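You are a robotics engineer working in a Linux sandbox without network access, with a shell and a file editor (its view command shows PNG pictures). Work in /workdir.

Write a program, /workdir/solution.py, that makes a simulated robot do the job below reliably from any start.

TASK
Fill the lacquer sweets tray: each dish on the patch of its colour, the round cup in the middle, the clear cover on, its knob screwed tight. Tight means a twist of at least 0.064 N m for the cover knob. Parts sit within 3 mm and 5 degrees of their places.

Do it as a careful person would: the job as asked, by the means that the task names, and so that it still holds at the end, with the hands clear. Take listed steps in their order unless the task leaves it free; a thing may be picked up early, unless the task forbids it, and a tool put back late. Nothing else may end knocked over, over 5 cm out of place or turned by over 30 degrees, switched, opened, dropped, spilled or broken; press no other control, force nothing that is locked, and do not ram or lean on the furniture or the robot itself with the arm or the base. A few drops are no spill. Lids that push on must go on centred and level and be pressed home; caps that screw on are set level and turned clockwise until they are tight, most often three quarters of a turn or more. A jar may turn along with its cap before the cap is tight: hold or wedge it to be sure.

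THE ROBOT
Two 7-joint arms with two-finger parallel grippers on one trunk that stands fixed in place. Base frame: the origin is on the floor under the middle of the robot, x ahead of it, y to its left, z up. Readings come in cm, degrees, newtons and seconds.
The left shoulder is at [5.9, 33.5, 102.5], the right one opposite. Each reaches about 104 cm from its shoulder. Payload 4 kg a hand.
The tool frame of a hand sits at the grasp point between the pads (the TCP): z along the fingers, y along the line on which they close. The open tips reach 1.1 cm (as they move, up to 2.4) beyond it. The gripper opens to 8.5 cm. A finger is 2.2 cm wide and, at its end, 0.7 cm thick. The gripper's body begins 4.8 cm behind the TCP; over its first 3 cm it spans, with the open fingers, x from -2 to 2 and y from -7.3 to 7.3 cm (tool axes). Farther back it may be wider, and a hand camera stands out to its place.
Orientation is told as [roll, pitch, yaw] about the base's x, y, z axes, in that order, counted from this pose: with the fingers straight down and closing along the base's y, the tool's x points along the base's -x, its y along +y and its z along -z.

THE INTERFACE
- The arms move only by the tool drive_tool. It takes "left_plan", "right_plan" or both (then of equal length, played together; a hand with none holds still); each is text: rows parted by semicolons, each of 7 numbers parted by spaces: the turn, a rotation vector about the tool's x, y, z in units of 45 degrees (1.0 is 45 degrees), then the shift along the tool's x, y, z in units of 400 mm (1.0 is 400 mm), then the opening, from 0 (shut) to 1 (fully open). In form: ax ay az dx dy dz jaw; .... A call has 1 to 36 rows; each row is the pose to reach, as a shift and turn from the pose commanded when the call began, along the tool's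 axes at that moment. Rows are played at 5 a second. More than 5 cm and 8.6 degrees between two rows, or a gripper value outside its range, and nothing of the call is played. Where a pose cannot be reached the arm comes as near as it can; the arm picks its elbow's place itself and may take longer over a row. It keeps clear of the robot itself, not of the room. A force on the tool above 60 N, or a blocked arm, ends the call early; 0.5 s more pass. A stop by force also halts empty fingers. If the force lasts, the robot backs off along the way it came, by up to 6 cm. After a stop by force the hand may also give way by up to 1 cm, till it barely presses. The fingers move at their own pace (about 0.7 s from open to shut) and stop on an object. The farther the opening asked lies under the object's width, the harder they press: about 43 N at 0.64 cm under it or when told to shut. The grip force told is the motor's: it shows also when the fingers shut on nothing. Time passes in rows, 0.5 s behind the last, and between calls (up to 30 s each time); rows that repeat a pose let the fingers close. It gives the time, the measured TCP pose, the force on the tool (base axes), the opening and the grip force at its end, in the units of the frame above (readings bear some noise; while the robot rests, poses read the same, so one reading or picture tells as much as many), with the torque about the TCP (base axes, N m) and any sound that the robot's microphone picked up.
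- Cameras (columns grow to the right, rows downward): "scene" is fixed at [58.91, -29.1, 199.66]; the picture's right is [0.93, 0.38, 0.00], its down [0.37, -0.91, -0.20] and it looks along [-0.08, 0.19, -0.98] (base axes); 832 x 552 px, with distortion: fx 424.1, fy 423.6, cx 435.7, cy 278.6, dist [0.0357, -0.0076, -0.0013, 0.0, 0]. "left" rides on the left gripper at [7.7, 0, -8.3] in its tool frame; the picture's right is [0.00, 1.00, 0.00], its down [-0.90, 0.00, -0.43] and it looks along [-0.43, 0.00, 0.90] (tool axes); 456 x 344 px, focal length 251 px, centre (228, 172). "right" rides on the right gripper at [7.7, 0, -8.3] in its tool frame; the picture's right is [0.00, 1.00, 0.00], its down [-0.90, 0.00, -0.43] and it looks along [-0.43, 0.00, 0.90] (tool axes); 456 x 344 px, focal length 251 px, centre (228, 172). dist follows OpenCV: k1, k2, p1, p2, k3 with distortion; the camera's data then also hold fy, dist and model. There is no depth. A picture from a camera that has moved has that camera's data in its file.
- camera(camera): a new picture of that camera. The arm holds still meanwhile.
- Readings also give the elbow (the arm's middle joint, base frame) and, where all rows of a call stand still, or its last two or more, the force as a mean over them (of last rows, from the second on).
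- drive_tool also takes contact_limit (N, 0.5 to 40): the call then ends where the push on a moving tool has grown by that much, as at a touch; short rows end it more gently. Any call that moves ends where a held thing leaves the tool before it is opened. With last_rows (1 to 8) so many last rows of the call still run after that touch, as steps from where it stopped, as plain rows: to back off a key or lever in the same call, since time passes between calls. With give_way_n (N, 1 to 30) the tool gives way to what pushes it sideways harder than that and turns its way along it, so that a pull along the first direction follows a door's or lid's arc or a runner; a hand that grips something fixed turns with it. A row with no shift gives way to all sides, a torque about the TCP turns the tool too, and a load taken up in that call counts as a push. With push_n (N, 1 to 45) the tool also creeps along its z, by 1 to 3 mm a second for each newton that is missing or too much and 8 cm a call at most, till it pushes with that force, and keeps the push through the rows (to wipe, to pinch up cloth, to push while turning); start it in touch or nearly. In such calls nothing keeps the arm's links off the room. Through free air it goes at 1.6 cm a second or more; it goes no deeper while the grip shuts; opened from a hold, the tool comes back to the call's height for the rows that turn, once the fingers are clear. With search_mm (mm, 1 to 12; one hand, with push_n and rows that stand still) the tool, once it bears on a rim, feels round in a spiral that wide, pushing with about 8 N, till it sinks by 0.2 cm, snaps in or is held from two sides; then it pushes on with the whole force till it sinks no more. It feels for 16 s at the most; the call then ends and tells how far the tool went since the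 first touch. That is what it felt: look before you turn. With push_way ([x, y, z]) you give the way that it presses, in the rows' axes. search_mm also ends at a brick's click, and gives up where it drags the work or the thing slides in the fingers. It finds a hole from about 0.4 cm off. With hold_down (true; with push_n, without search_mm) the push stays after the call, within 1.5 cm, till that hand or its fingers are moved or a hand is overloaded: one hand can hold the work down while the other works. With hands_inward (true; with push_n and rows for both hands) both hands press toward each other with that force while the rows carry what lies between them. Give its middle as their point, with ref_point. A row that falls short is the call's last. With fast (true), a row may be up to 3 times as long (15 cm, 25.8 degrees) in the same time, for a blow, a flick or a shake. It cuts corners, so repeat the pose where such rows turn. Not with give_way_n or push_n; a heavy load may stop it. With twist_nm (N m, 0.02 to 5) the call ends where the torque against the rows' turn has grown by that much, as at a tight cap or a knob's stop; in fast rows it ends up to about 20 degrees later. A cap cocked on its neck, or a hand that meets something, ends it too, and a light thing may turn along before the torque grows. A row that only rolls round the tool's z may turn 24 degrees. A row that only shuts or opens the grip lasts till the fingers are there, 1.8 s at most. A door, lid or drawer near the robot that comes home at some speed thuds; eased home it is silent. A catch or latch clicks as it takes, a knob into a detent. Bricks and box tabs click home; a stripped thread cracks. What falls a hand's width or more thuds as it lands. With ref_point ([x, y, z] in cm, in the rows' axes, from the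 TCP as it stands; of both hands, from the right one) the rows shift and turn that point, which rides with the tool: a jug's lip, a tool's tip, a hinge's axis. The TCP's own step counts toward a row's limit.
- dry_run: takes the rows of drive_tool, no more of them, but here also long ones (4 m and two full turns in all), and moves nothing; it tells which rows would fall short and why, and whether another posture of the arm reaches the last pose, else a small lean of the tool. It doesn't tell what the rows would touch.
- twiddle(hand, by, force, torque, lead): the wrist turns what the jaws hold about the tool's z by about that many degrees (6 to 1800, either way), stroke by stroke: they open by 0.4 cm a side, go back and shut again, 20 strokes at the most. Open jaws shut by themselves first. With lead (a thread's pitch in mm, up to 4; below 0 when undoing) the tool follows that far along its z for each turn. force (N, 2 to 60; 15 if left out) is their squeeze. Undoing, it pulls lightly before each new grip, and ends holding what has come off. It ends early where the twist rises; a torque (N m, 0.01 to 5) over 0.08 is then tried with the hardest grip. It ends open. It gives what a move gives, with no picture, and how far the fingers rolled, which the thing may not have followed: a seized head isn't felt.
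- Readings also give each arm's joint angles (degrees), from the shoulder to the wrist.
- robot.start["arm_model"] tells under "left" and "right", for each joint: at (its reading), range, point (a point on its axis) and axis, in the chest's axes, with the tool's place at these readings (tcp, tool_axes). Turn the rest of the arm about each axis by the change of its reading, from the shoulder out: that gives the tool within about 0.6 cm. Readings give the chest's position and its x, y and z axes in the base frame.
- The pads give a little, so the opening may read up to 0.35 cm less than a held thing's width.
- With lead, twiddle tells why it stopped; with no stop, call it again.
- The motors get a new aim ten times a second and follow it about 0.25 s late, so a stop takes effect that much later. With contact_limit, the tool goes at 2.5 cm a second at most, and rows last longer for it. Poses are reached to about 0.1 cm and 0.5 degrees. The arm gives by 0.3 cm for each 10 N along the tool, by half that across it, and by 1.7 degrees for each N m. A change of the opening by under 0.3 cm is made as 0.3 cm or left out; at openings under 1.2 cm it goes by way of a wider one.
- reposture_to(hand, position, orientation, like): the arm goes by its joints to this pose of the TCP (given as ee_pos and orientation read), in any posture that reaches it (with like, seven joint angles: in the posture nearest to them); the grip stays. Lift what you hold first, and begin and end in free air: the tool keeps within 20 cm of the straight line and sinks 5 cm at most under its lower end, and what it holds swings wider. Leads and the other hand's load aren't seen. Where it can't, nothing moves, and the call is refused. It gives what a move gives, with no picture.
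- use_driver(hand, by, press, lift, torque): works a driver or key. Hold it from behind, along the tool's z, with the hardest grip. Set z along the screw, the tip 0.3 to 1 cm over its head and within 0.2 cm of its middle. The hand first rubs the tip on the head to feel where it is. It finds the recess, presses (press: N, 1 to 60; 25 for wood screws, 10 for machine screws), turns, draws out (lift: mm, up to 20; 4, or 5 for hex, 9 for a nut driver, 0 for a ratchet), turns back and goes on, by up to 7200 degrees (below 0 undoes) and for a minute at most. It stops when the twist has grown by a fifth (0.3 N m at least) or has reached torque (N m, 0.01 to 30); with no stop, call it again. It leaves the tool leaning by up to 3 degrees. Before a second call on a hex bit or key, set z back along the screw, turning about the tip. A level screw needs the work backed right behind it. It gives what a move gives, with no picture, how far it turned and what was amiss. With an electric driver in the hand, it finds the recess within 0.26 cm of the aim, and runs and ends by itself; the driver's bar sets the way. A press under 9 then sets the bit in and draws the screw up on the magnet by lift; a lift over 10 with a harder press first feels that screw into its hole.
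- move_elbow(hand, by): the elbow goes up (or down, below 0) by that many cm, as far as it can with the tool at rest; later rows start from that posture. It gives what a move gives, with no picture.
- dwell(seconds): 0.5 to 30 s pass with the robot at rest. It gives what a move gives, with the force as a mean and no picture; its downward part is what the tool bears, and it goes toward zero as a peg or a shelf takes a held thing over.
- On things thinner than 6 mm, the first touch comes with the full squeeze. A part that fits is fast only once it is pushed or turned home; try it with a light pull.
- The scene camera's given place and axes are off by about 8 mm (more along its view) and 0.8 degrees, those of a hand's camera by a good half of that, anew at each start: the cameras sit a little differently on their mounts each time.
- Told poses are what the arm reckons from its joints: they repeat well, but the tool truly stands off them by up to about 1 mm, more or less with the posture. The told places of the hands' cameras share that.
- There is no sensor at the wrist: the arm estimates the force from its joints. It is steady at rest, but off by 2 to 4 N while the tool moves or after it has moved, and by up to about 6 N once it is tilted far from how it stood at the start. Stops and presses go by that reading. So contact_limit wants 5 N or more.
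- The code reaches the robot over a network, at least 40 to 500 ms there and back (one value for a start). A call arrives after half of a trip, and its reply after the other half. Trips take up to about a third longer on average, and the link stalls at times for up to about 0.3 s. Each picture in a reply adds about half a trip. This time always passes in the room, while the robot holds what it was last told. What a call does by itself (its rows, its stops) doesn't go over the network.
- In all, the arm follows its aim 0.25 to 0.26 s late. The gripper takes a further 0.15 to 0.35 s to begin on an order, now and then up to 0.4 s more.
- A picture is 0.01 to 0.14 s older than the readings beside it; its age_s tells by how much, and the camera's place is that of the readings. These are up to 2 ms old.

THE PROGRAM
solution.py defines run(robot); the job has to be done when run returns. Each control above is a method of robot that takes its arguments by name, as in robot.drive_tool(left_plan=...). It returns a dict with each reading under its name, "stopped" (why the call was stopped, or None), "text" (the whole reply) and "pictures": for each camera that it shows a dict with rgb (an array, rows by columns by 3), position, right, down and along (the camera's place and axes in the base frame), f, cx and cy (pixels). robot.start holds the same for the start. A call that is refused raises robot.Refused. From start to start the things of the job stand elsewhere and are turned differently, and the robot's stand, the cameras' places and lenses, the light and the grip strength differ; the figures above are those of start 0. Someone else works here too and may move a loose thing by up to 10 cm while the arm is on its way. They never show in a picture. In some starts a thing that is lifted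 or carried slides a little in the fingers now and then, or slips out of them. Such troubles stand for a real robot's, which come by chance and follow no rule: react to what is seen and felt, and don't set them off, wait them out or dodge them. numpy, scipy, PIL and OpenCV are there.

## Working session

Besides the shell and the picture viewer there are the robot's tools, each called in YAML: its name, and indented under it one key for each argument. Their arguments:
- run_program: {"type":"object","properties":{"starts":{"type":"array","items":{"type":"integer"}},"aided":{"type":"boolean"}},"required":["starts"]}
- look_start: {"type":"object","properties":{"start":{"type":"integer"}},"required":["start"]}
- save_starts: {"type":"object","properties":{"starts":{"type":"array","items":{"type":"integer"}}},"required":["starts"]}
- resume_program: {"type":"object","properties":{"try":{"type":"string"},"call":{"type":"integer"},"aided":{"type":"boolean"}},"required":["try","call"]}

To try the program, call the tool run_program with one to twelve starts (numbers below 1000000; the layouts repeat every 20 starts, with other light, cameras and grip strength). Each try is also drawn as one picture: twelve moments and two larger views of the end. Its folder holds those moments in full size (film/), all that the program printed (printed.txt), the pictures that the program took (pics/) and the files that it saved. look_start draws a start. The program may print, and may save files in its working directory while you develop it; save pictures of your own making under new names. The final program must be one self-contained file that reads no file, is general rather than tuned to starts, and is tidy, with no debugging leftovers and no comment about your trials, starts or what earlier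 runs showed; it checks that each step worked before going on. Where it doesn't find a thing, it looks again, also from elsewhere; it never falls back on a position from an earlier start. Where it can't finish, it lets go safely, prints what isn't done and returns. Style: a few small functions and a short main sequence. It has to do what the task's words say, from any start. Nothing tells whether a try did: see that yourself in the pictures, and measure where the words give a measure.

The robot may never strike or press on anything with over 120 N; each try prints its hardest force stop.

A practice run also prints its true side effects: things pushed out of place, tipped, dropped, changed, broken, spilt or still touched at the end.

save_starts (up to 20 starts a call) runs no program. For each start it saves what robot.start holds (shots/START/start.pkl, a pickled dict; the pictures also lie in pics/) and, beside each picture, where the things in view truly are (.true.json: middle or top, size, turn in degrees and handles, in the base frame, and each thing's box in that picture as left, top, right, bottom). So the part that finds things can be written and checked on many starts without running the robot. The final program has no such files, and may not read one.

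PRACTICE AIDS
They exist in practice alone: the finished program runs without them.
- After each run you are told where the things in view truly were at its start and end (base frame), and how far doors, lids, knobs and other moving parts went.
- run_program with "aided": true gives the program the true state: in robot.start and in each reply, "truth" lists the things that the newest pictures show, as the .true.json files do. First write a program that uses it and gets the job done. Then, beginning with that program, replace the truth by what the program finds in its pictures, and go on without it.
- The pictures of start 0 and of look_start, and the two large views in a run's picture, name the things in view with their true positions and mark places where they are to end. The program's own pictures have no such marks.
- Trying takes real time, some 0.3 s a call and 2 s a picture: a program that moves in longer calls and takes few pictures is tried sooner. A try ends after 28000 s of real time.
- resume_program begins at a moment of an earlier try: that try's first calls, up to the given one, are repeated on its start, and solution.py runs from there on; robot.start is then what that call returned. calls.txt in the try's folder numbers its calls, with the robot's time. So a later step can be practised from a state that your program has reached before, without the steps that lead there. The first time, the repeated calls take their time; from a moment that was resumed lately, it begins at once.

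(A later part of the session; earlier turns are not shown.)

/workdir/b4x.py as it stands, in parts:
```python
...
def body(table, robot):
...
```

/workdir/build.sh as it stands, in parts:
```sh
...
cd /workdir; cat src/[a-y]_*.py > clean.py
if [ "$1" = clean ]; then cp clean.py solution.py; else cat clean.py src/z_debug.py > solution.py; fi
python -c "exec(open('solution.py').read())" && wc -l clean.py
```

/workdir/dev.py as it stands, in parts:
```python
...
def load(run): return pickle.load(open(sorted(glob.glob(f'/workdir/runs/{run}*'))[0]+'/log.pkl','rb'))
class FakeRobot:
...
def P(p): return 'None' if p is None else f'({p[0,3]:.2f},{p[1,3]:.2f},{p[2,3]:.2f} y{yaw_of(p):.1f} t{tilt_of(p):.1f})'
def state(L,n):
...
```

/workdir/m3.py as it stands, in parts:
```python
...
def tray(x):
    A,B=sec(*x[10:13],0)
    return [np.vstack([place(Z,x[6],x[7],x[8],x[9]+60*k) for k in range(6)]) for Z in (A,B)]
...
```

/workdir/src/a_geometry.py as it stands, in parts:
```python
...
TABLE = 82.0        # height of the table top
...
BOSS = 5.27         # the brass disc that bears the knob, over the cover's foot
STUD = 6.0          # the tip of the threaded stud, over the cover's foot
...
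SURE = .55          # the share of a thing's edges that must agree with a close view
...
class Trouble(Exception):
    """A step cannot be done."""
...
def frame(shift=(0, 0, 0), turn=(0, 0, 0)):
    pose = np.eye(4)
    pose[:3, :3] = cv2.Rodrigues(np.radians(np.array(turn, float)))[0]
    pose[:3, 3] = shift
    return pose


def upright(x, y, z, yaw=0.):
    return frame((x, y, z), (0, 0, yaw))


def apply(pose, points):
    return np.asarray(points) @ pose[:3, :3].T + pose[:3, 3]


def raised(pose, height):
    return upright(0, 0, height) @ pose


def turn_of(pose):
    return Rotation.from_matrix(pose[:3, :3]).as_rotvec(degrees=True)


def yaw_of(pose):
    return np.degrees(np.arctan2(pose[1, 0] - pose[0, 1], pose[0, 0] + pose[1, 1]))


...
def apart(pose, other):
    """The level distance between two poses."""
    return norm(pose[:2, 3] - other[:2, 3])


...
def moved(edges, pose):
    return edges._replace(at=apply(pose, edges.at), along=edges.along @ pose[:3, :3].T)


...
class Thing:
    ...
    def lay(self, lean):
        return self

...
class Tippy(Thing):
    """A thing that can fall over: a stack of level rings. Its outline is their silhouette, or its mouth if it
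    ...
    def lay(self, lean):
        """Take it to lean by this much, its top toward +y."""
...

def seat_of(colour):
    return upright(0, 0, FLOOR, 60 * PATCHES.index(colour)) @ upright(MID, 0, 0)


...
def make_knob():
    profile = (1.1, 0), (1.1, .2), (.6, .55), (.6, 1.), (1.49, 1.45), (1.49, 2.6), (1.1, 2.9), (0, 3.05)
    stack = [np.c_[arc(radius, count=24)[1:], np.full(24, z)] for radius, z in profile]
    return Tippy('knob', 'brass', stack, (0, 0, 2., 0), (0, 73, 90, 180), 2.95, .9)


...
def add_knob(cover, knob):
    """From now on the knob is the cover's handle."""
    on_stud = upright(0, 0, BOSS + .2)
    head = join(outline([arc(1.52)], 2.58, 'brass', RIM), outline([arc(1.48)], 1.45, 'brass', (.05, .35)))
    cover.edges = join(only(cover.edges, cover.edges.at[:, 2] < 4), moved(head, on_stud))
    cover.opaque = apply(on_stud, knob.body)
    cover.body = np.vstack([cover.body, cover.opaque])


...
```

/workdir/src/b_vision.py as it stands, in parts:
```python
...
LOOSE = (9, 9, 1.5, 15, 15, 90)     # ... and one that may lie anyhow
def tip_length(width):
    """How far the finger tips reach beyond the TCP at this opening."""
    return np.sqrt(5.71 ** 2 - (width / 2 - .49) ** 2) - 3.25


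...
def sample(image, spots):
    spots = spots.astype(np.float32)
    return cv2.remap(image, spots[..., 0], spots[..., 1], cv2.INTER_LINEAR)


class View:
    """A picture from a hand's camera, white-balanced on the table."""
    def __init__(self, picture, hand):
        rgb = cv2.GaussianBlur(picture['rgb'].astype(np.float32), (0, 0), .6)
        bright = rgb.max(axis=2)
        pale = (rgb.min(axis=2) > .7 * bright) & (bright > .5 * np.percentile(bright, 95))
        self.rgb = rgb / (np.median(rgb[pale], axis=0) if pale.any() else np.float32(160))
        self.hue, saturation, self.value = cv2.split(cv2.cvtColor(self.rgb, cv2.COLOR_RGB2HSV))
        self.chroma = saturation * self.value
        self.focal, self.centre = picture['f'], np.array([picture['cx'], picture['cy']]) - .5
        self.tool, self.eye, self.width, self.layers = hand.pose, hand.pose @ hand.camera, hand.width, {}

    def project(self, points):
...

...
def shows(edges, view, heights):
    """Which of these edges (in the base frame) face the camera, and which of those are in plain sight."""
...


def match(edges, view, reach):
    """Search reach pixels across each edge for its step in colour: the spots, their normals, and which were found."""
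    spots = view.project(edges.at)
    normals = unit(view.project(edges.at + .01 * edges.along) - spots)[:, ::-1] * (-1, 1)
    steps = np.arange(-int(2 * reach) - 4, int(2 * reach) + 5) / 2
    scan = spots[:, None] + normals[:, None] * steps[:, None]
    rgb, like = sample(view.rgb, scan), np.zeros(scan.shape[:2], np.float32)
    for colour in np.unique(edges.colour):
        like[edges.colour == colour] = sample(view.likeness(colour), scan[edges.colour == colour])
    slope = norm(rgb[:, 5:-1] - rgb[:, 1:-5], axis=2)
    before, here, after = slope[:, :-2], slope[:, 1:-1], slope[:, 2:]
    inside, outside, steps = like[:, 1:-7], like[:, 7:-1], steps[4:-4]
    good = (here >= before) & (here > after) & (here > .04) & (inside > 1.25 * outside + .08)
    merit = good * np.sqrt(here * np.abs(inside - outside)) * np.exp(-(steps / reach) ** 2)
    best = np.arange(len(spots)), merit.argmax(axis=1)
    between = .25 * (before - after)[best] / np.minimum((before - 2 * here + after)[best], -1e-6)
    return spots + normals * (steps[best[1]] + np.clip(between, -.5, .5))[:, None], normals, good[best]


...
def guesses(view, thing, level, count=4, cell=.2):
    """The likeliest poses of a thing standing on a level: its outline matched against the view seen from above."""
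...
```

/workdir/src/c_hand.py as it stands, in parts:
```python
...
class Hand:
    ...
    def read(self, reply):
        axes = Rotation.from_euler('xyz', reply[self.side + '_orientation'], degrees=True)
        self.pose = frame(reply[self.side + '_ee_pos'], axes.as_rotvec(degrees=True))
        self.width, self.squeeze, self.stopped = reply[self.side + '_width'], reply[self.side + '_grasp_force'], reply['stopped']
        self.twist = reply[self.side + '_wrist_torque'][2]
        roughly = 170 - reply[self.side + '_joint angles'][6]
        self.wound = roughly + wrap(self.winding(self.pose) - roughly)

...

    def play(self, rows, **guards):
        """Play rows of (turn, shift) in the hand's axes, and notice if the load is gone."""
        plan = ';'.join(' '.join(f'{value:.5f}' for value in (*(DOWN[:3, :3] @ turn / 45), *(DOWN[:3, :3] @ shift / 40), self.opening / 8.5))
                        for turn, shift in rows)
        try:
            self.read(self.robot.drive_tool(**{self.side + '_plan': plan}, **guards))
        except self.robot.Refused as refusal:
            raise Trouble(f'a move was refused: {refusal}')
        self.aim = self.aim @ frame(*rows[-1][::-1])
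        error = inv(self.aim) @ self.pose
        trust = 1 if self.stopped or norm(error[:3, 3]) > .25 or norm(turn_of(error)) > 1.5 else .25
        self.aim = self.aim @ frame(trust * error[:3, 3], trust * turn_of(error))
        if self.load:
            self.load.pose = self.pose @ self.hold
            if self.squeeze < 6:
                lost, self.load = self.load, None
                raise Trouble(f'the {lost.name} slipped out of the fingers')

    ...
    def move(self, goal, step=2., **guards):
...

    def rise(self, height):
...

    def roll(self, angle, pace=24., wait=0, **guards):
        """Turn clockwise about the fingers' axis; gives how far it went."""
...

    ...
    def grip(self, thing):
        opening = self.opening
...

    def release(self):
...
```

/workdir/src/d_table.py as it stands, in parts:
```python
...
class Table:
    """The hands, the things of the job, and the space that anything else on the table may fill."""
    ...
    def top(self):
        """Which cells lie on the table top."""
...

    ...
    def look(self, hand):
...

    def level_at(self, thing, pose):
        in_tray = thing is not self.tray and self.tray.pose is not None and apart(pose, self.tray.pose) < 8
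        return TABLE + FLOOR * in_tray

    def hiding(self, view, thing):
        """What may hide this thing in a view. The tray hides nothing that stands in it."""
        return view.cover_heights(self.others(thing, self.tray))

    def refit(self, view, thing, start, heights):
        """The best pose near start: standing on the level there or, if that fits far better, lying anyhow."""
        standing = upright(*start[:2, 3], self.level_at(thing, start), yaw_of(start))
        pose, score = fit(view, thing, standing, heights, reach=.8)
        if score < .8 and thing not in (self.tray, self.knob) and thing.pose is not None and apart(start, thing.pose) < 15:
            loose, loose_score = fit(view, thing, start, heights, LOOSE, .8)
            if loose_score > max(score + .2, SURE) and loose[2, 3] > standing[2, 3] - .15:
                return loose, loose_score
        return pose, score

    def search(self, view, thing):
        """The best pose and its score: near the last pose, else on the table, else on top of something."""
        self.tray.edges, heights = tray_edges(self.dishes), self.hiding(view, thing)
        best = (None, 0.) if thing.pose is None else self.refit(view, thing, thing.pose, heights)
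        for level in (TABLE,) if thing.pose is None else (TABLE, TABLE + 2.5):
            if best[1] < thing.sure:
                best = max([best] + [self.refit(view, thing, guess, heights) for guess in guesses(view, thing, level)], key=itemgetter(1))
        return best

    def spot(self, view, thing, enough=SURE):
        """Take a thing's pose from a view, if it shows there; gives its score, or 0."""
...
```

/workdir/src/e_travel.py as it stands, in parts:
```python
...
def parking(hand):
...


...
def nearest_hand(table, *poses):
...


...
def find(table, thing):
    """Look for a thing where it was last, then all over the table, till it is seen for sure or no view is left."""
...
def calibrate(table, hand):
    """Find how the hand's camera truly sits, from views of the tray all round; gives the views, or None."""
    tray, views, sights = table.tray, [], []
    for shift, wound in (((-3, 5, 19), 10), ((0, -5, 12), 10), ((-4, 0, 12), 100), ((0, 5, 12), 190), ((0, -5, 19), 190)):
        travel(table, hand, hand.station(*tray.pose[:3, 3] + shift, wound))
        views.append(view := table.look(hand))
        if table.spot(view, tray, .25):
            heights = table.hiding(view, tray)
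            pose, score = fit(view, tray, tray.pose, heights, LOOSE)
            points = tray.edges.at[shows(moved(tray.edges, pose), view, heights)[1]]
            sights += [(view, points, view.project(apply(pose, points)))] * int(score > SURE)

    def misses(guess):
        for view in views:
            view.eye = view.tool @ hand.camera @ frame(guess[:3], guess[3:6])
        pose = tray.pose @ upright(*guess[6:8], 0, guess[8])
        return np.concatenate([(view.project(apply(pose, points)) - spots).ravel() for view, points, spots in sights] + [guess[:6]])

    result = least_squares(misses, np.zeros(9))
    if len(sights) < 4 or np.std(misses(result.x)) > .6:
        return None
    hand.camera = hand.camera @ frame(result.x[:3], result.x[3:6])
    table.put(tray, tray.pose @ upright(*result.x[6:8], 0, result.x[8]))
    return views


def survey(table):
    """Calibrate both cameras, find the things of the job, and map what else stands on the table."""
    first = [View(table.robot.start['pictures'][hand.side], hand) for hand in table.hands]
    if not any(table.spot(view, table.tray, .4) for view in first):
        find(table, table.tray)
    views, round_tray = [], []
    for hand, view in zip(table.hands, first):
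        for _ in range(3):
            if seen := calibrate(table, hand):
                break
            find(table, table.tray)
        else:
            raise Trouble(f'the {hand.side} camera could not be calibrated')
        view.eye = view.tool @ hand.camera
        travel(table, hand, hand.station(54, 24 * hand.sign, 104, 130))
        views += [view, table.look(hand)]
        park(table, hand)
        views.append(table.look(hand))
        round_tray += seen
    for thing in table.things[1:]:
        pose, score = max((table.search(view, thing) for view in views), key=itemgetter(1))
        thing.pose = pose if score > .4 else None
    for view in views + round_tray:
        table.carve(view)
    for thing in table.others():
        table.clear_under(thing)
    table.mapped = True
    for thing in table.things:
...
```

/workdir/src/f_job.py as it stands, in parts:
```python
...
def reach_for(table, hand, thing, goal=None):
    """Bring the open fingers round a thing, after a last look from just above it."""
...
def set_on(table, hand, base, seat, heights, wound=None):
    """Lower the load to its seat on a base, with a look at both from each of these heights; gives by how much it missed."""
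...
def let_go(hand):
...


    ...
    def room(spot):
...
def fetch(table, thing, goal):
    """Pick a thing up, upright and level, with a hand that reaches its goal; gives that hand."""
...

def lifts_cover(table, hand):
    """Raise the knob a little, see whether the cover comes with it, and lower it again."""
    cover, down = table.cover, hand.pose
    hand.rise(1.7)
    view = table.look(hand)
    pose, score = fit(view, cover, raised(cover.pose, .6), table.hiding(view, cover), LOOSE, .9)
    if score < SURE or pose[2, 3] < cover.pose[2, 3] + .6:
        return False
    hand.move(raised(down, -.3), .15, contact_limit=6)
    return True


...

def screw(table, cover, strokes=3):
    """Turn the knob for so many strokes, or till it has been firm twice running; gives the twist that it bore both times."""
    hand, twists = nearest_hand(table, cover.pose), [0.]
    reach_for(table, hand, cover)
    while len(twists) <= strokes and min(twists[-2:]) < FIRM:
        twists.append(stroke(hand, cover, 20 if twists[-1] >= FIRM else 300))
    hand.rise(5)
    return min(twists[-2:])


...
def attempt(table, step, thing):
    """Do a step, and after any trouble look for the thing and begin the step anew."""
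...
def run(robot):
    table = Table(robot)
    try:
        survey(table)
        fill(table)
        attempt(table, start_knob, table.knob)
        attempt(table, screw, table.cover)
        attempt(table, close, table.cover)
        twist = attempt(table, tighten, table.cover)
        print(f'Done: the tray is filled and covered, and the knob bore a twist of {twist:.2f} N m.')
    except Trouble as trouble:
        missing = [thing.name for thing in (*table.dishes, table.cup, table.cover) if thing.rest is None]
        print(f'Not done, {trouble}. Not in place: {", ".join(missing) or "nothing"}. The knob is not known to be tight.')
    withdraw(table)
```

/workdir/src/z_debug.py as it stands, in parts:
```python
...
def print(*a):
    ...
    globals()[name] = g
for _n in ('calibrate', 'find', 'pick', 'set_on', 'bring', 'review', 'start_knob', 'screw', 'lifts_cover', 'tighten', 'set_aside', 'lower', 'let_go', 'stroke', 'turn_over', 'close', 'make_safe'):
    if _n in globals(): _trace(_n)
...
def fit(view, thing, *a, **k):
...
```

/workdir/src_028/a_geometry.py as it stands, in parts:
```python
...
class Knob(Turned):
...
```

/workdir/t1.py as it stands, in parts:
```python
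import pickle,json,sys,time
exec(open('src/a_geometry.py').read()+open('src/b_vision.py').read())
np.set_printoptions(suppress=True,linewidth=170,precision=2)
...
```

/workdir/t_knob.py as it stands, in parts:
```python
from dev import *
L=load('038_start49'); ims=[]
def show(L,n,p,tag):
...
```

View /workdir/v/s.png

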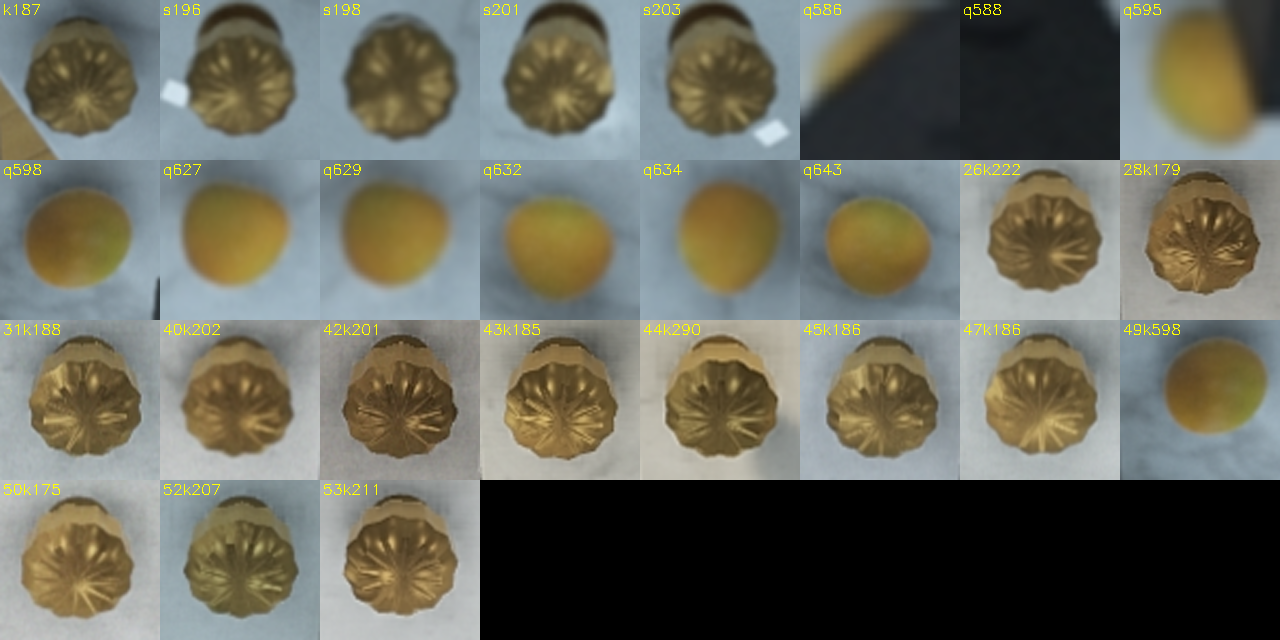

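```bash
cd /workdir && cp -r src src_038 && grep -h "fit cover" runs/019_*/debug.txt runs/038_*/debug.txt; python - <<'E'
import re
def sub(f,a,b):
    s=open(f).read(); assert s.count(a)==1,(f,a,s.count(a)); open(f,'w').write(s.replace(a,b))
g,v,h,t,e,j=['src/'+n for n in ('a_geometry.py','b_vision.py','c_hand.py','d_table.py','e_travel.py','f_job.py')]
sub(g,'''def seat_of(colour):''','''class Knob(Tippy):
    def credit(self, view, pose):
        """Brass is duller than an orange fruit of the same size."""
        inside = apply(pose, (self.rings + self.body.mean(axis=0)) / 2)
        return 1. if np.median(sample(view.saturation, view.project(inside))) < .62 else .3


def seat_of(colour):''')
sub(g,"return Tippy('knob'","return Knob('knob'")
sub(v,'''self.hue, saturation, self.value = cv2.split(cv2.cvtColor(self.rgb, cv2.COLOR_RGB2HSV))
        self.chroma = saturation * self.value''','''self.hue, self.saturation, self.value = cv2.split(cv2.cvtColor(self.rgb, cv2.COLOR_RGB2HSV))
        self.chroma = self.saturation * self.value''')
sub(v,'''slope = norm(rgb[:, 5:-1] - rgb[:, 1:-5], axis=2)''','''slope = norm(rgb[:, 5:-1] - rgb[:, 1:-5], axis=2) + np.maximum(like[:, 1:-5] - like[:, 5:-1], 0)''')
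sub(h,'''        self.twist = reply[self.side + '_wrist_torque'][2]
        roughly = 170 - reply[self.side + '_joint angles'][6]
''','''        self.twist, self.joints = reply[self.side + '_wrist_torque'][2], reply[self.side + '_joint angles']
        roughly = 170 - self.joints[6]
''')
sub(h,'''    def play(self, rows''','''    def reposture(self, goal):
        """Go to a level pose by the joints, into the posture that leaves each of them most room."""
        with contextlib.suppress(self.robot.Refused):
            self.read(self.robot.reposture_to(hand=self.side, position=goal[:3, 3].tolist(), orientation=[0, 0, float(yaw_of(goal))],
                                              like=[0, 10, 20, 90, 0, 80, 165]))
            self.aim = self.pose

    def play(self, rows''')
sub(t,'''    def level_at(self, thing, pose):
        in_tray''','''    def level_at(self, thing, pose):
        """The height of what bears a thing at a pose: the cover under a dropped knob, the tray's floor, or the table."""
        if thing is self.knob and self.cover.pose is not None and apart(pose, self.cover.pose) < self.cover.radius:
            return TABLE + np.interp(apart(pose, self.cover.pose), (.5, .8, 1.4, 4, 7, 9.4), (STUD - .15, BOSS, BOSS, 5, 4.7, 3.8))
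        in_tray''')
sub(t,'''    def hiding(self''','''    def on_top(self, pose):
        return not self.mapped or norm(self.cells[self.top()][:, 0, :2] - pose[:2, 3], axis=1).min() < 2

    def hiding(self''')
sub(t,'''        pose, score = fit(view, thing, standing, heights, reach=.8)
''','''        pose, score = fit(view, thing, standing, heights, reach=.8)
        if thing is self.tray and not self.mapped:      # an uncalibrated camera misjudges its distance
            return pose, fit(view, thing, pose, heights, LOOSE)[1]
''')
sub(t,'''        for level in (TABLE,) if thing.pose is None else (TABLE, TABLE + 2.5):
            if best[1] < thing.sure:
                best = max([best] + [self.refit(view, thing, guess, heights) for guess in guesses(view, thing, level)], key=itemgetter(1))
''','''        for level in (0,) if thing.pose is None else (0, BOSS if thing is self.knob else 2.5):
            if best[1] < thing.sure:
                starts = filter(self.on_top, guesses(view, thing, TABLE + level))
                best = max([best] + [self.refit(view, thing, start, heights) for start in starts], key=itemgetter(1))
''')
sub(e,'''        if table.spot(view, tray, .25):
            heights = table.hiding(view, tray)
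            pose, score = fit(view, tray, tray.pose, heights, LOOSE)
            points = tray.edges.at[shows(moved(tray.edges, pose), view, heights)[1]]
            sights += [(view, points, view.project(apply(pose, points)))] * int(score > SURE)
''','''        if table.spot(view, tray):
            heights = table.hiding(view, tray)
            pose = fit(view, tray, tray.pose, heights, LOOSE)[0]
            points = tray.edges.at[shows(moved(tray.edges, pose), view, heights)[1]]
            sights.append((view, points, view.project(apply(pose, points))))
''')
sub(e,'''def survey(table):
    """Calibrate both cameras, find the things of the job, and map what else stands on the table."""
    first = [View(table.robot.start['pictures'][hand.side], hand) for hand in table.hands]
    if not any(table.spot(view, table.tray, .4) for view in first):
        find(table, table.tray)
    views, round_tray = [], []
    for hand, view in zip(table.hands, first):
        for _ in range(3):
            if seen := calibrate(table, hand):
                break
            find(table, table.tray)
        else:
            raise Trouble(f'the {hand.side} camera could not be calibrated')
        view.eye''','''def survey(table, tray):
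    """Calibrate both cameras on the tray, find the things of the job, and map what else stands on the table."""
    first, views, round_tray = [table.look(hand) for hand in table.hands], [], []
    for hand in table.hands:
        if hand.joints[1] < 0:      # with its shoulder swung round backward, an arm cannot reach across
            hand.reposture(parking(hand))
    if not any(table.spot(view, tray) for view in first):
        find(table, tray)
    for hand, view in zip(table.hands, first):
        round_tray += calibrate(table, hand)
        view.eye''')
sub(e,'''        views.append(table.look(hand))
        round_tray += seen
''','''        views.append(table.look(hand))
''')
sub(e,'''from views of the tray all round; gives the views, or None."""''','''from views of the tray all round; gives the views."""''')
sub(e,'''> .6:
        return None
''','''> .6:
        raise Trouble(f'the {hand.side} camera could not be calibrated')
''')
sub(j,'''        survey(table)
''','''        attempt(table, survey, table.tray)
''')
s=open(j).read(); a=s.index('def lifts_cover'); b=s.index('def screw(')
s=s[:a]+'''def take_hold(hand, thing):
    """Wind the open hand back round the knob by whole flutes, and grip it."""
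    hand.roll(-30 * round(((180 - hand.wound) * hand.sign + 150) / 30) - 10)
    hand.move(raised(upright(*thing.pose[:3, 3], yaw_of(hand.pose)), thing.grip + tip_length(thing.width)))
    hand.roll(10)       # takes up the wrist's own friction
    hand.grip(thing)


def thread_takes(table, hand):
    """Turn the knob on the stud and raise it a little: if the cover comes with it, lower it again and let go."""
    hand.roll(300, 10, wait=3, push_n=8)
    cover, down = table.cover, hand.pose
    hand.rise(1.7)
    view = table.look(hand)
    pose, score = fit(view, cover, raised(cover.pose, .6), table.hiding(view, cover), LOOSE, .9)
    if score > SURE and pose[2, 3] < cover.pose[2, 3] + .6:
        return False
    hand.move(raised(down, -.3), .15, contact_limit=6)
    let_go(hand)
    if score <= SURE:
        raise Trouble('the cover was not seen under the knob')
    return True


def start_knob(table, knob):
    """Set the knob on the cover's stud, unless it has dropped there, and turn it till its thread has taken."""
    cover, on_stud = table.cover, upright(0, 0, STUD - .18)
    if apart(knob.pose, cover.pose) < cover.radius:
        find(table, cover)
        find(table, knob)
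    sits = apart(knob.pose, cover.pose) < .5 and not knob.lean
    if sits:
        reach_for(table, hand := nearest_hand(table, knob.pose), knob)
        take_hold(hand, knob)
    else:
        hand = fetch(table, knob, cover.pose)
    for _ in range(5):
        if (sits or set_on(table, hand, cover, on_stud, (3,), 180 + 155 * hand.sign) < .6) and thread_takes(table, hand):
            table.things.remove(knob)
            return add_knob(cover, knob)
        sits = False
    raise Trouble('the knob does not take the thread')


def stroke(hand, cover, angle):
    """Turn the knob clockwise under a push that holds the cover still.
    Gives the twist that the knob bears at the end: what the wrist loses when the fingers open."""
    take_hold(hand, cover)
    hand.roll(angle, 12, wait=3, push_n=10, twist_nm=.25)
    if hand.stopped:
        hand.roll(8, 2, wait=3, push_n=10)
    borne = hand.twist
    hand.release()
    return borne - hand.twist


'''+s[b:]
open(j,'w').write(s)
sub('src/z_debug.py',"'lifts_cover'","'thread_takes'")
E
./build.sh; cat > t_49.py <<'E'
from dev import *
L=load('038_start49')
def test(n,touched=True):
    t,v,k=state(L,n); t.knob.touched=touched; t.solid,t.mapped=L['solid'],True
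    if n<200: t.knob.pose=L['looks'][[x['n'] for x in L['looks']].index(196)]['poses']['knob']
    s=t.spot(v,t.knob,.3); print(n,k['side'],P(k['hand']),'->',t.knob.lean,P(t.knob.pose),round(s,2))
for k in L['looks']:
    if 195<k['n']<236 or 590<k['n']<660: test(k['n'])
E
python t_49.py
```

```text
     fit cover (58.38,-32.39,83.18 y0.0 t0.2) 0.92
     fit cover (45.92,-42.53,83.28 y0.0 t0.1) 0.91
     fit cover (54.94,-49.13,83.18 y0.0 t0.1) 0.68
     fit cover (56.75,-44.34,83.09 y0.0 t0.3) 0.82
     fit cover (46.46,-46.78,83.28 y0.0 t0.3) 0.91
     fit cover (45.91,-42.15,83.18 y0.0 t0.5) 0.91
     fit cover (57.45,-35.12,83.20 y0.0 t0.3) 0.71
     fit cover (55.41,-42.85,83.26 y0.0 t0.5) 0.92
     fit cover (61.10,-40.96,83.11 y0.0 t0.5) 0.93
     fit cover (45.35,-31.45,83.26 y0.0 t0.1) 0.94
     fit cover (44.68,-42.36,83.32 y0.0 t0.1) 0.96
     fit cover (57.66,-42.29,83.14 y0.0 t0.2) 0.92
1144 clean.py
196 right (46.42,-47.70,99.01 y-109.1 t0.1) -> 0 (46.32,-47.86,87.85 y10.9 t0.0) 0.78
198 right (44.81,-50.71,104.05 y-113.4 t0.2) -> 180 (46.26,-48.12,87.85 y10.9 t0.0) 0.97
201 right (45.58,-49.73,99.96 y128.3 t0.1) -> 0 (46.19,-47.69,87.23 y0.0 t0.0) 0.85
203 right (45.57,-49.68,100.04 y8.2 t0.3) -> 0 (46.53,-47.81,87.19 y145.9 t0.0) 0.78
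208 left (45.10,21.99,106.01 y3.7 t0.1) -> 0 (44.61,5.30,82.00 y0.0 t0.0) 0.35
210 left (52.01,24.98,106.03 y89.8 t0.1) -> 180 (28.91,15.30,82.00 y0.0 t0.0) 0.42
212 left (58.07,25.04,105.97 y170.9 t0.1) -> 180 (29.20,41.97,82.00 y0.0 t0.0) 0.33
214 left (51.96,45.04,105.95 y164.4 t0.3) -> 180 (29.03,46.87,82.00 y0.0 t0.0) 0.34
217 left (40.02,44.00,105.97 y32.6 t0.1) -> 90 (28.74,70.72,82.00 y10.2 t0.0) 0.39
219 left (32.03,7.94,106.05 y-24.7 t0.3) -> 90 (27.40,-22.78,82.00 y17.3 t0.0) 0.36
222 right (44.96,-22.01,106.01 y-3.8 t0.1) -> 73 (46.00,-46.59,87.22 y-61.8 t0.0) 0.63
224 right (52.01,-25.00,106.04 y-89.9 t0.1) -> 180 (28.97,-15.36,82.00 y0.0 t0.0) 0.45
226 right (58.00,-24.98,106.02 y-170.9 t0.3) -> 0 (45.88,-48.51,87.19 y145.9 t0.0) 0.78
228 right (52.01,-45.05,106.08 y-164.0 t0.1) -> 0 (46.08,-48.03,87.27 y0.0 t0.0) 0.89
231 right (40.01,-44.01,105.98 y-32.1 t0.1) -> 0 (46.51,-47.97,87.29 y0.0 t0.0) 0.88
233 right (32.02,-7.96,105.99 y23.8 t0.4) -> 0 (42.92,-49.42,82.00 y0.0 t0.0) 0.0
592 right (52.00,-44.99,105.98 y-164.0 t0.1) -> 0 (13.56,66.11,82.00 y-77.3 t0.0) 0.0
595 right (40.02,-43.99,105.95 y-32.0 t0.2) -> 90 (68.41,-60.68,82.00 y-107.6 t0.0) 0.44
598 right (70.74,-51.58,88.88 y-159.6 t0.2) -> 0 (70.75,-51.54,82.00 y110.6 t0.0) 0.0
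608 right (33.92,15.96,89.22 y170.3 t0.1) -> 0 (33.90,16.00,85.94 y80.5 t0.4) 0.0
625 right (33.98,15.96,88.91 y170.2 t0.2) -> 0 (34.00,16.00,82.00 y-99.9 t0.0) 0.0
627 right (34.00,16.02,98.99 y170.3 t0.0) -> 0 (34.00,16.00,82.00 y-99.9 t0.0) 0.0
629 right (34.26,15.56,103.98 y169.8 t0.1) -> 180 (28.71,18.22,82.00 y0.0 t0.0) 0.31
632 right (34.33,15.61,100.02 y39.6 t0.2) -> 0 (34.36,15.60,82.00 y0.0 t0.0) 0.0
634 right (34.30,15.61,99.99 y-80.5 t0.1) -> 0 (34.36,15.60,82.00 y0.0 t0.0) 0.0
639 left (45.00,21.99,106.00 y3.4 t0.2) -> 0 (34.36,15.60,82.00 y0.0 t0.0) 0.0
643 right (34.07,15.43,88.93 y44.9 t0.2) -> 0 (34.10,15.47,82.00 y0.0 t0.0) 0.0
645 right (34.09,15.44,99.04 y44.9 t0.2) -> 0 (34.10,15.47,82.00 y0.0 t0.0) 0.0
647 right (34.12,15.50,104.05 y44.9 t0.2) -> 0 (34.11,15.52,82.00 y0.0 t0.0) 0.0
650 right (34.11,15.57,100.02 y-75.1 t0.1) -> 0 (34.11,15.52,82.00 y0.0 t0.0) 0.0
652 right (34.11,15.53,100.03 y165.0 t0.2) -> 0 (34.11,15.52,82.00 y0.0 t0.0) 0.0
657 left (45.00,22.00,105.98 y3.5 t0.2) -> 0 (34.42,15.60,82.00 y0.0 t0.0) 0.0
```

```bash
cd /workdir && python - <<'E'
def sub(f,a,b):
    s=open(f).read(); assert s.count(a)==1,(f,a,s.count(a)); open(f,'w').write(s.replace(a,b))
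g,v,h,t,e,j=['src/'+n for n in ('a_geometry.py','b_vision.py','c_hand.py','d_table.py','e_travel.py','f_job.py')]
sub(t,"(.5, .8, 1.4, 4, 7, 9.4), (STUD - .15, BOSS, BOSS, 5, 4.7, 3.8))","(1.1, 1.4, 4, 7, 9.4), (STUD - .15, BOSS, 5, 4.7, 3.8))")
sub(j,"sits = apart(knob.pose, cover.pose) < .5 and not knob.lean","sits = apart(knob.pose, cover.pose) < .8")
sub(g,"apply(on_stud, knob.body)","apply(on_stud, knob.lay(0).body)")
E
./build.sh; python t_49.py | head -16 | grep right; cat > t_cal.py <<'E'
from dev import *
import dev
rng=np.random.default_rng(1)
for r in ['038_start54']+[g[5:] for g in sorted(glob.glob('runs/019_*')+glob.glob('runs/038_*'))][:-1:2]:
    L=load(r)
    for side in ('left','right'):
      ks=[k for k in L['looks'] if k['side']==side][:5]
      if len(ks)<4: continue
      for err in ((.8,-.8,2.5,1,1,1),(-.8,.8,-2.5,-1,1,-1)):
        t=Table(FakeRobot(L['start'])); h=t.hands[side=='right']; true=L['cameras'][side=='right']
        if r.endswith('54'): err=(0,)*6
        h.camera=true@frame(err[:3],err[3:])
        s0=t.spot(View(L['start']['pictures'][side],h),t.tray)
        if not s0: t.tray.pose=ks[0]['poses']['tray']@upright(1,1,0)
        it=iter(ks+ks[-1:])
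        def look(hand):
            k=next(it); hand.pose,hand.width=k['hand'],k['width']; return View(k['pic'],hand)
        t.look=look; dev.travel=lambda *a:None
        sc=[]; sp=t.spot
        t.spot=lambda *a:(sc.append(sp(*a)),sc[-1])[1]
        try: calibrate(t,h); res=inv(true)@h.camera; print(r,side,round(s0,2),np.array(sc),res[:3,3],turn_of(res))
        except Trouble as x: print(r,side,round(s0,2),np.array(sc),x)
E
python t_cal.py
```

```text
1144 clean.py
196 right (46.42,-47.70,99.01 y-109.1 t0.1) -> 0 (46.32,-47.86,87.85 y10.9 t0.0) 0.78
198 right (44.81,-50.71,104.05 y-113.4 t0.2) -> 180 (46.26,-48.12,87.85 y10.9 t0.0) 0.97
201 right (45.58,-49.73,99.96 y128.3 t0.1) -> 0 (46.19,-47.69,87.23 y0.0 t0.0) 0.85
203 right (45.57,-49.68,100.04 y8.2 t0.3) -> 0 (46.53,-47.81,87.19 y145.9 t0.0) 0.78
222 right (44.96,-22.01,106.01 y-3.8 t0.1) -> 73 (46.00,-46.59,87.22 y-61.8 t0.0) 0.63
224 right (52.01,-25.00,106.04 y-89.9 t0.1) -> 180 (28.97,-15.36,82.00 y0.0 t0.0) 0.45
226 right (58.00,-24.98,106.02 y-170.9 t0.3) -> 0 (45.88,-48.51,87.19 y145.9 t0.0) 0.78
228 right (52.01,-45.05,106.08 y-164.0 t0.1) -> 0 (46.40,-47.93,87.85 y0.0 t0.0) 0.82
231 right (40.01,-44.01,105.98 y-32.1 t0.1) -> 0 (46.20,-47.80,87.85 y0.0 t0.0) 0.88
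233 right (32.02,-7.96,105.99 y23.8 t0.4) -> 0 (42.92,-49.42,82.00 y0.0 t0.0) 0.0
038_start54 left 0.98 [0.97 0.91 0.97 0.92 0.92] [-0.37  0.22  1.43] [ 0.16 -0.25 -0.05]
038_start54 left 0.98 [0.97 0.91 0.97 0.92 0.92] [-0.37  0.22  1.43] [ 0.16 -0.25 -0.05]
019_start26 left 0.91 [0.97 0.92 0.94 0.93 1.  ] [-0.    0.01  0.01] [ 0.02  0.   -0.  ]
019_start26 left 0.94 [0.98 0.93 0.96 0.97 0.99] [-0. -0. -0.] [-0.01  0.    0.  ]
019_start26 right 0.72 [1.   0.94 0.94 1.   1.  ] [-0.   -0.01  0.  ] [-0.02 -0.    0.02]
019_start26 right 0.66 [0.99 0.99 0.96 0.96 1.  ] [ 0.01 -0.01  0.  ] [-0.02 -0.02  0.01]
019_start31 left 0.0 [0.97 0.93 0.   0.63 1.  ] [0.02 0.01 0.01] [ 0.03 -0.02 -0.07]
019_start31 left 0.78 [0.98 0.94 0.97 0.95 0.99] [ 0.   -0.02 -0.  ] [-0.05 -0.    0.02]
019_start31 right 0.65 [1.   0.96 0.96 0.95 1.  ] [ 0.01 -0.01  0.  ] [-0.03 -0.01  0.02]
019_start31 right 0.82 [0.99 1.   0.98 0.99 1.  ] [ 0.01 -0.01  0.  ] [-0.04 -0.03  0.02]
019_start42 left 1.0 [0.98 0.96 0.   0.91 0.98] [ 0.01 -0.    0.01] [ 0.   -0.01 -0.01]
019_start42 left 0.98 [0.98 0.95 0.99 0.93 0.98] [-0.   -0.01  0.  ] [-0.02  0.    0.02]
019_start42 right 0.98 [1.   0.97 0.   0.96 1.  ] [-0.   -0.04 -0.01] [-0.08  0.    0.03]
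019_start42 right 0.99 [1.   1.   0.98 1.   1.  ] [ 0.02 -0.02 -0.  ] [-0.05 -0.04  0.03]
038_start44 left 0.82 [0.97 0.95 0.97 0.93 1.  ] [-0.    0.01 -0.  ] [0.02 0.   0.  ]
038_start44 left 0.95 [0.98 0.95 0.99 0.95 0.99] [-0.    0.01 -0.  ] [ 0.01  0.01 -0.  ]
038_start44 right 0.68 [1.   0.97 0.96 0.94 1.  ] [-0. -0.  0.] [-0.    0.01  0.01]
038_start44 right 0.76 [1.   1.   0.99 0.95 1.  ] [-0. -0. -0.] [-0.01 -0.    0.01]
038_start47 left 0.86 [0.99 0.99 0.98 0.98 1.  ] [-0. -0. -0.] [-0.01  0.01  0.01]
038_start47 left 0.98 [1.   1.   1.   0.99 1.  ] [ 0. -0. -0.] [-0.02 -0.   -0.  ]
038_start47 right 0.96 [1.   0.93 0.93 0.91 1.  ] [ 0.01 -0.01 -0.  ] [-0.03 -0.02  0.01]
038_start47 right 0.98 [0.99 0.97 0.94 0.95 1.  ] [ 0.01 -0.02 -0.  ] [-0.04 -0.03  0.02]
038_start50 left 1.0 [0.98 0.95 0.98 0.95 1.  ] [ 0. -0.  0.] [-0.01 -0.01  0.01]
038_start50 left 1.0 [0.67 0.97 0.99 0.96 0.99] [-0.   -0.01 -0.  ] [-0.03  0.    0.02]
038_start50 right 0.98 [1.   0.95 0.94 0.92 1.  ] [ 0. -0.  0.] [-0.01 -0.    0.01]
038_start50 right 0.99 [1.   0.99 0.96 0.96 1.  ] [ 0.01 -0.01  0.  ] [-0.03 -0.04  0.01]
038_start53 left 0.69 [0.97 0.93 0.97 0.93 1.  ] [ 0.   -0.01  0.  ] [-0.02 -0.01  0.01]
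038_start53 left 0.8 [0.98 0.94 0.99 0.96 0.99] [ 0.   -0.01  0.01] [-0.02 -0.01  0.02]
038_start53 right 0.0 [1.   0.57 0.61 0.95 1.  ] [ 0.01 -0.03 -0.  ] [-0.07 -0.02  0.04]
038_start53 right 0.82 [1.   1.   0.96 0.99 1.  ] [ 0.01 -0.01  0.  ] [-0.02 -0.03  0.  ]
```

```bash
cd /workdir && cat build.sh && ./build.sh && wc -l clean.py solution.py && ls && ls runs | tail -20
```

```text
#!/bin/bash
cd /workdir; cat src/[a-y]_*.py > clean.py
if [ "$1" = clean ]; then cp clean.py solution.py; else cat clean.py src/z_debug.py > solution.py; fi
python -c "exec(open('solution.py').read())" && wc -l clean.py
1144 clean.py
  1144 clean.py
  1227 solution.py
  2371 total
b1.py
b10.py
b11.py
b12.py
b2.py
b3.py
b4.py
b4x.py
b5.py
b6.py
b7.py
b7x.py
b8.py
b9.py
build.sh
clean.py
col.py
dev.py
ex1.py
ex2.py
ex3.py
ex3b.py
ex4.py
hm.py
lib0.py
m2.py
m3.py
m4.py
m5.npy
m5b.npy
meas.py
mkresume.py
pics
rep.py
runs
sheet.py
shots
solution.py
src
src_014
src_019
src_028
src_038
start0
t1.py
t10.py
t11.py
t12.py
t13.py
t14.py
t15.py
t16.py
t17.py
t18.py
t19.py
t2.py
t20.py
t21.py
t22.py
t23.py
t24.py
t25.py
t26.py
t3.py
t4.py
t5.py
t6.py
t7.py
t8.py
t9.py
t_49.py
t_cal.py
t_knob.py
t_match.py
t_pink.py
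t_pink2.py
t_stats.py
tune.py
v
026_start40
027_start40
028_start40
029_start40
030_start40
031_start40
032_start40
033_start40
034_start40
035_start40
036_start42
037_start43
038_start44
038_start45
038_start47
038_start49
038_start50
038_start52
038_start53
038_start54
```

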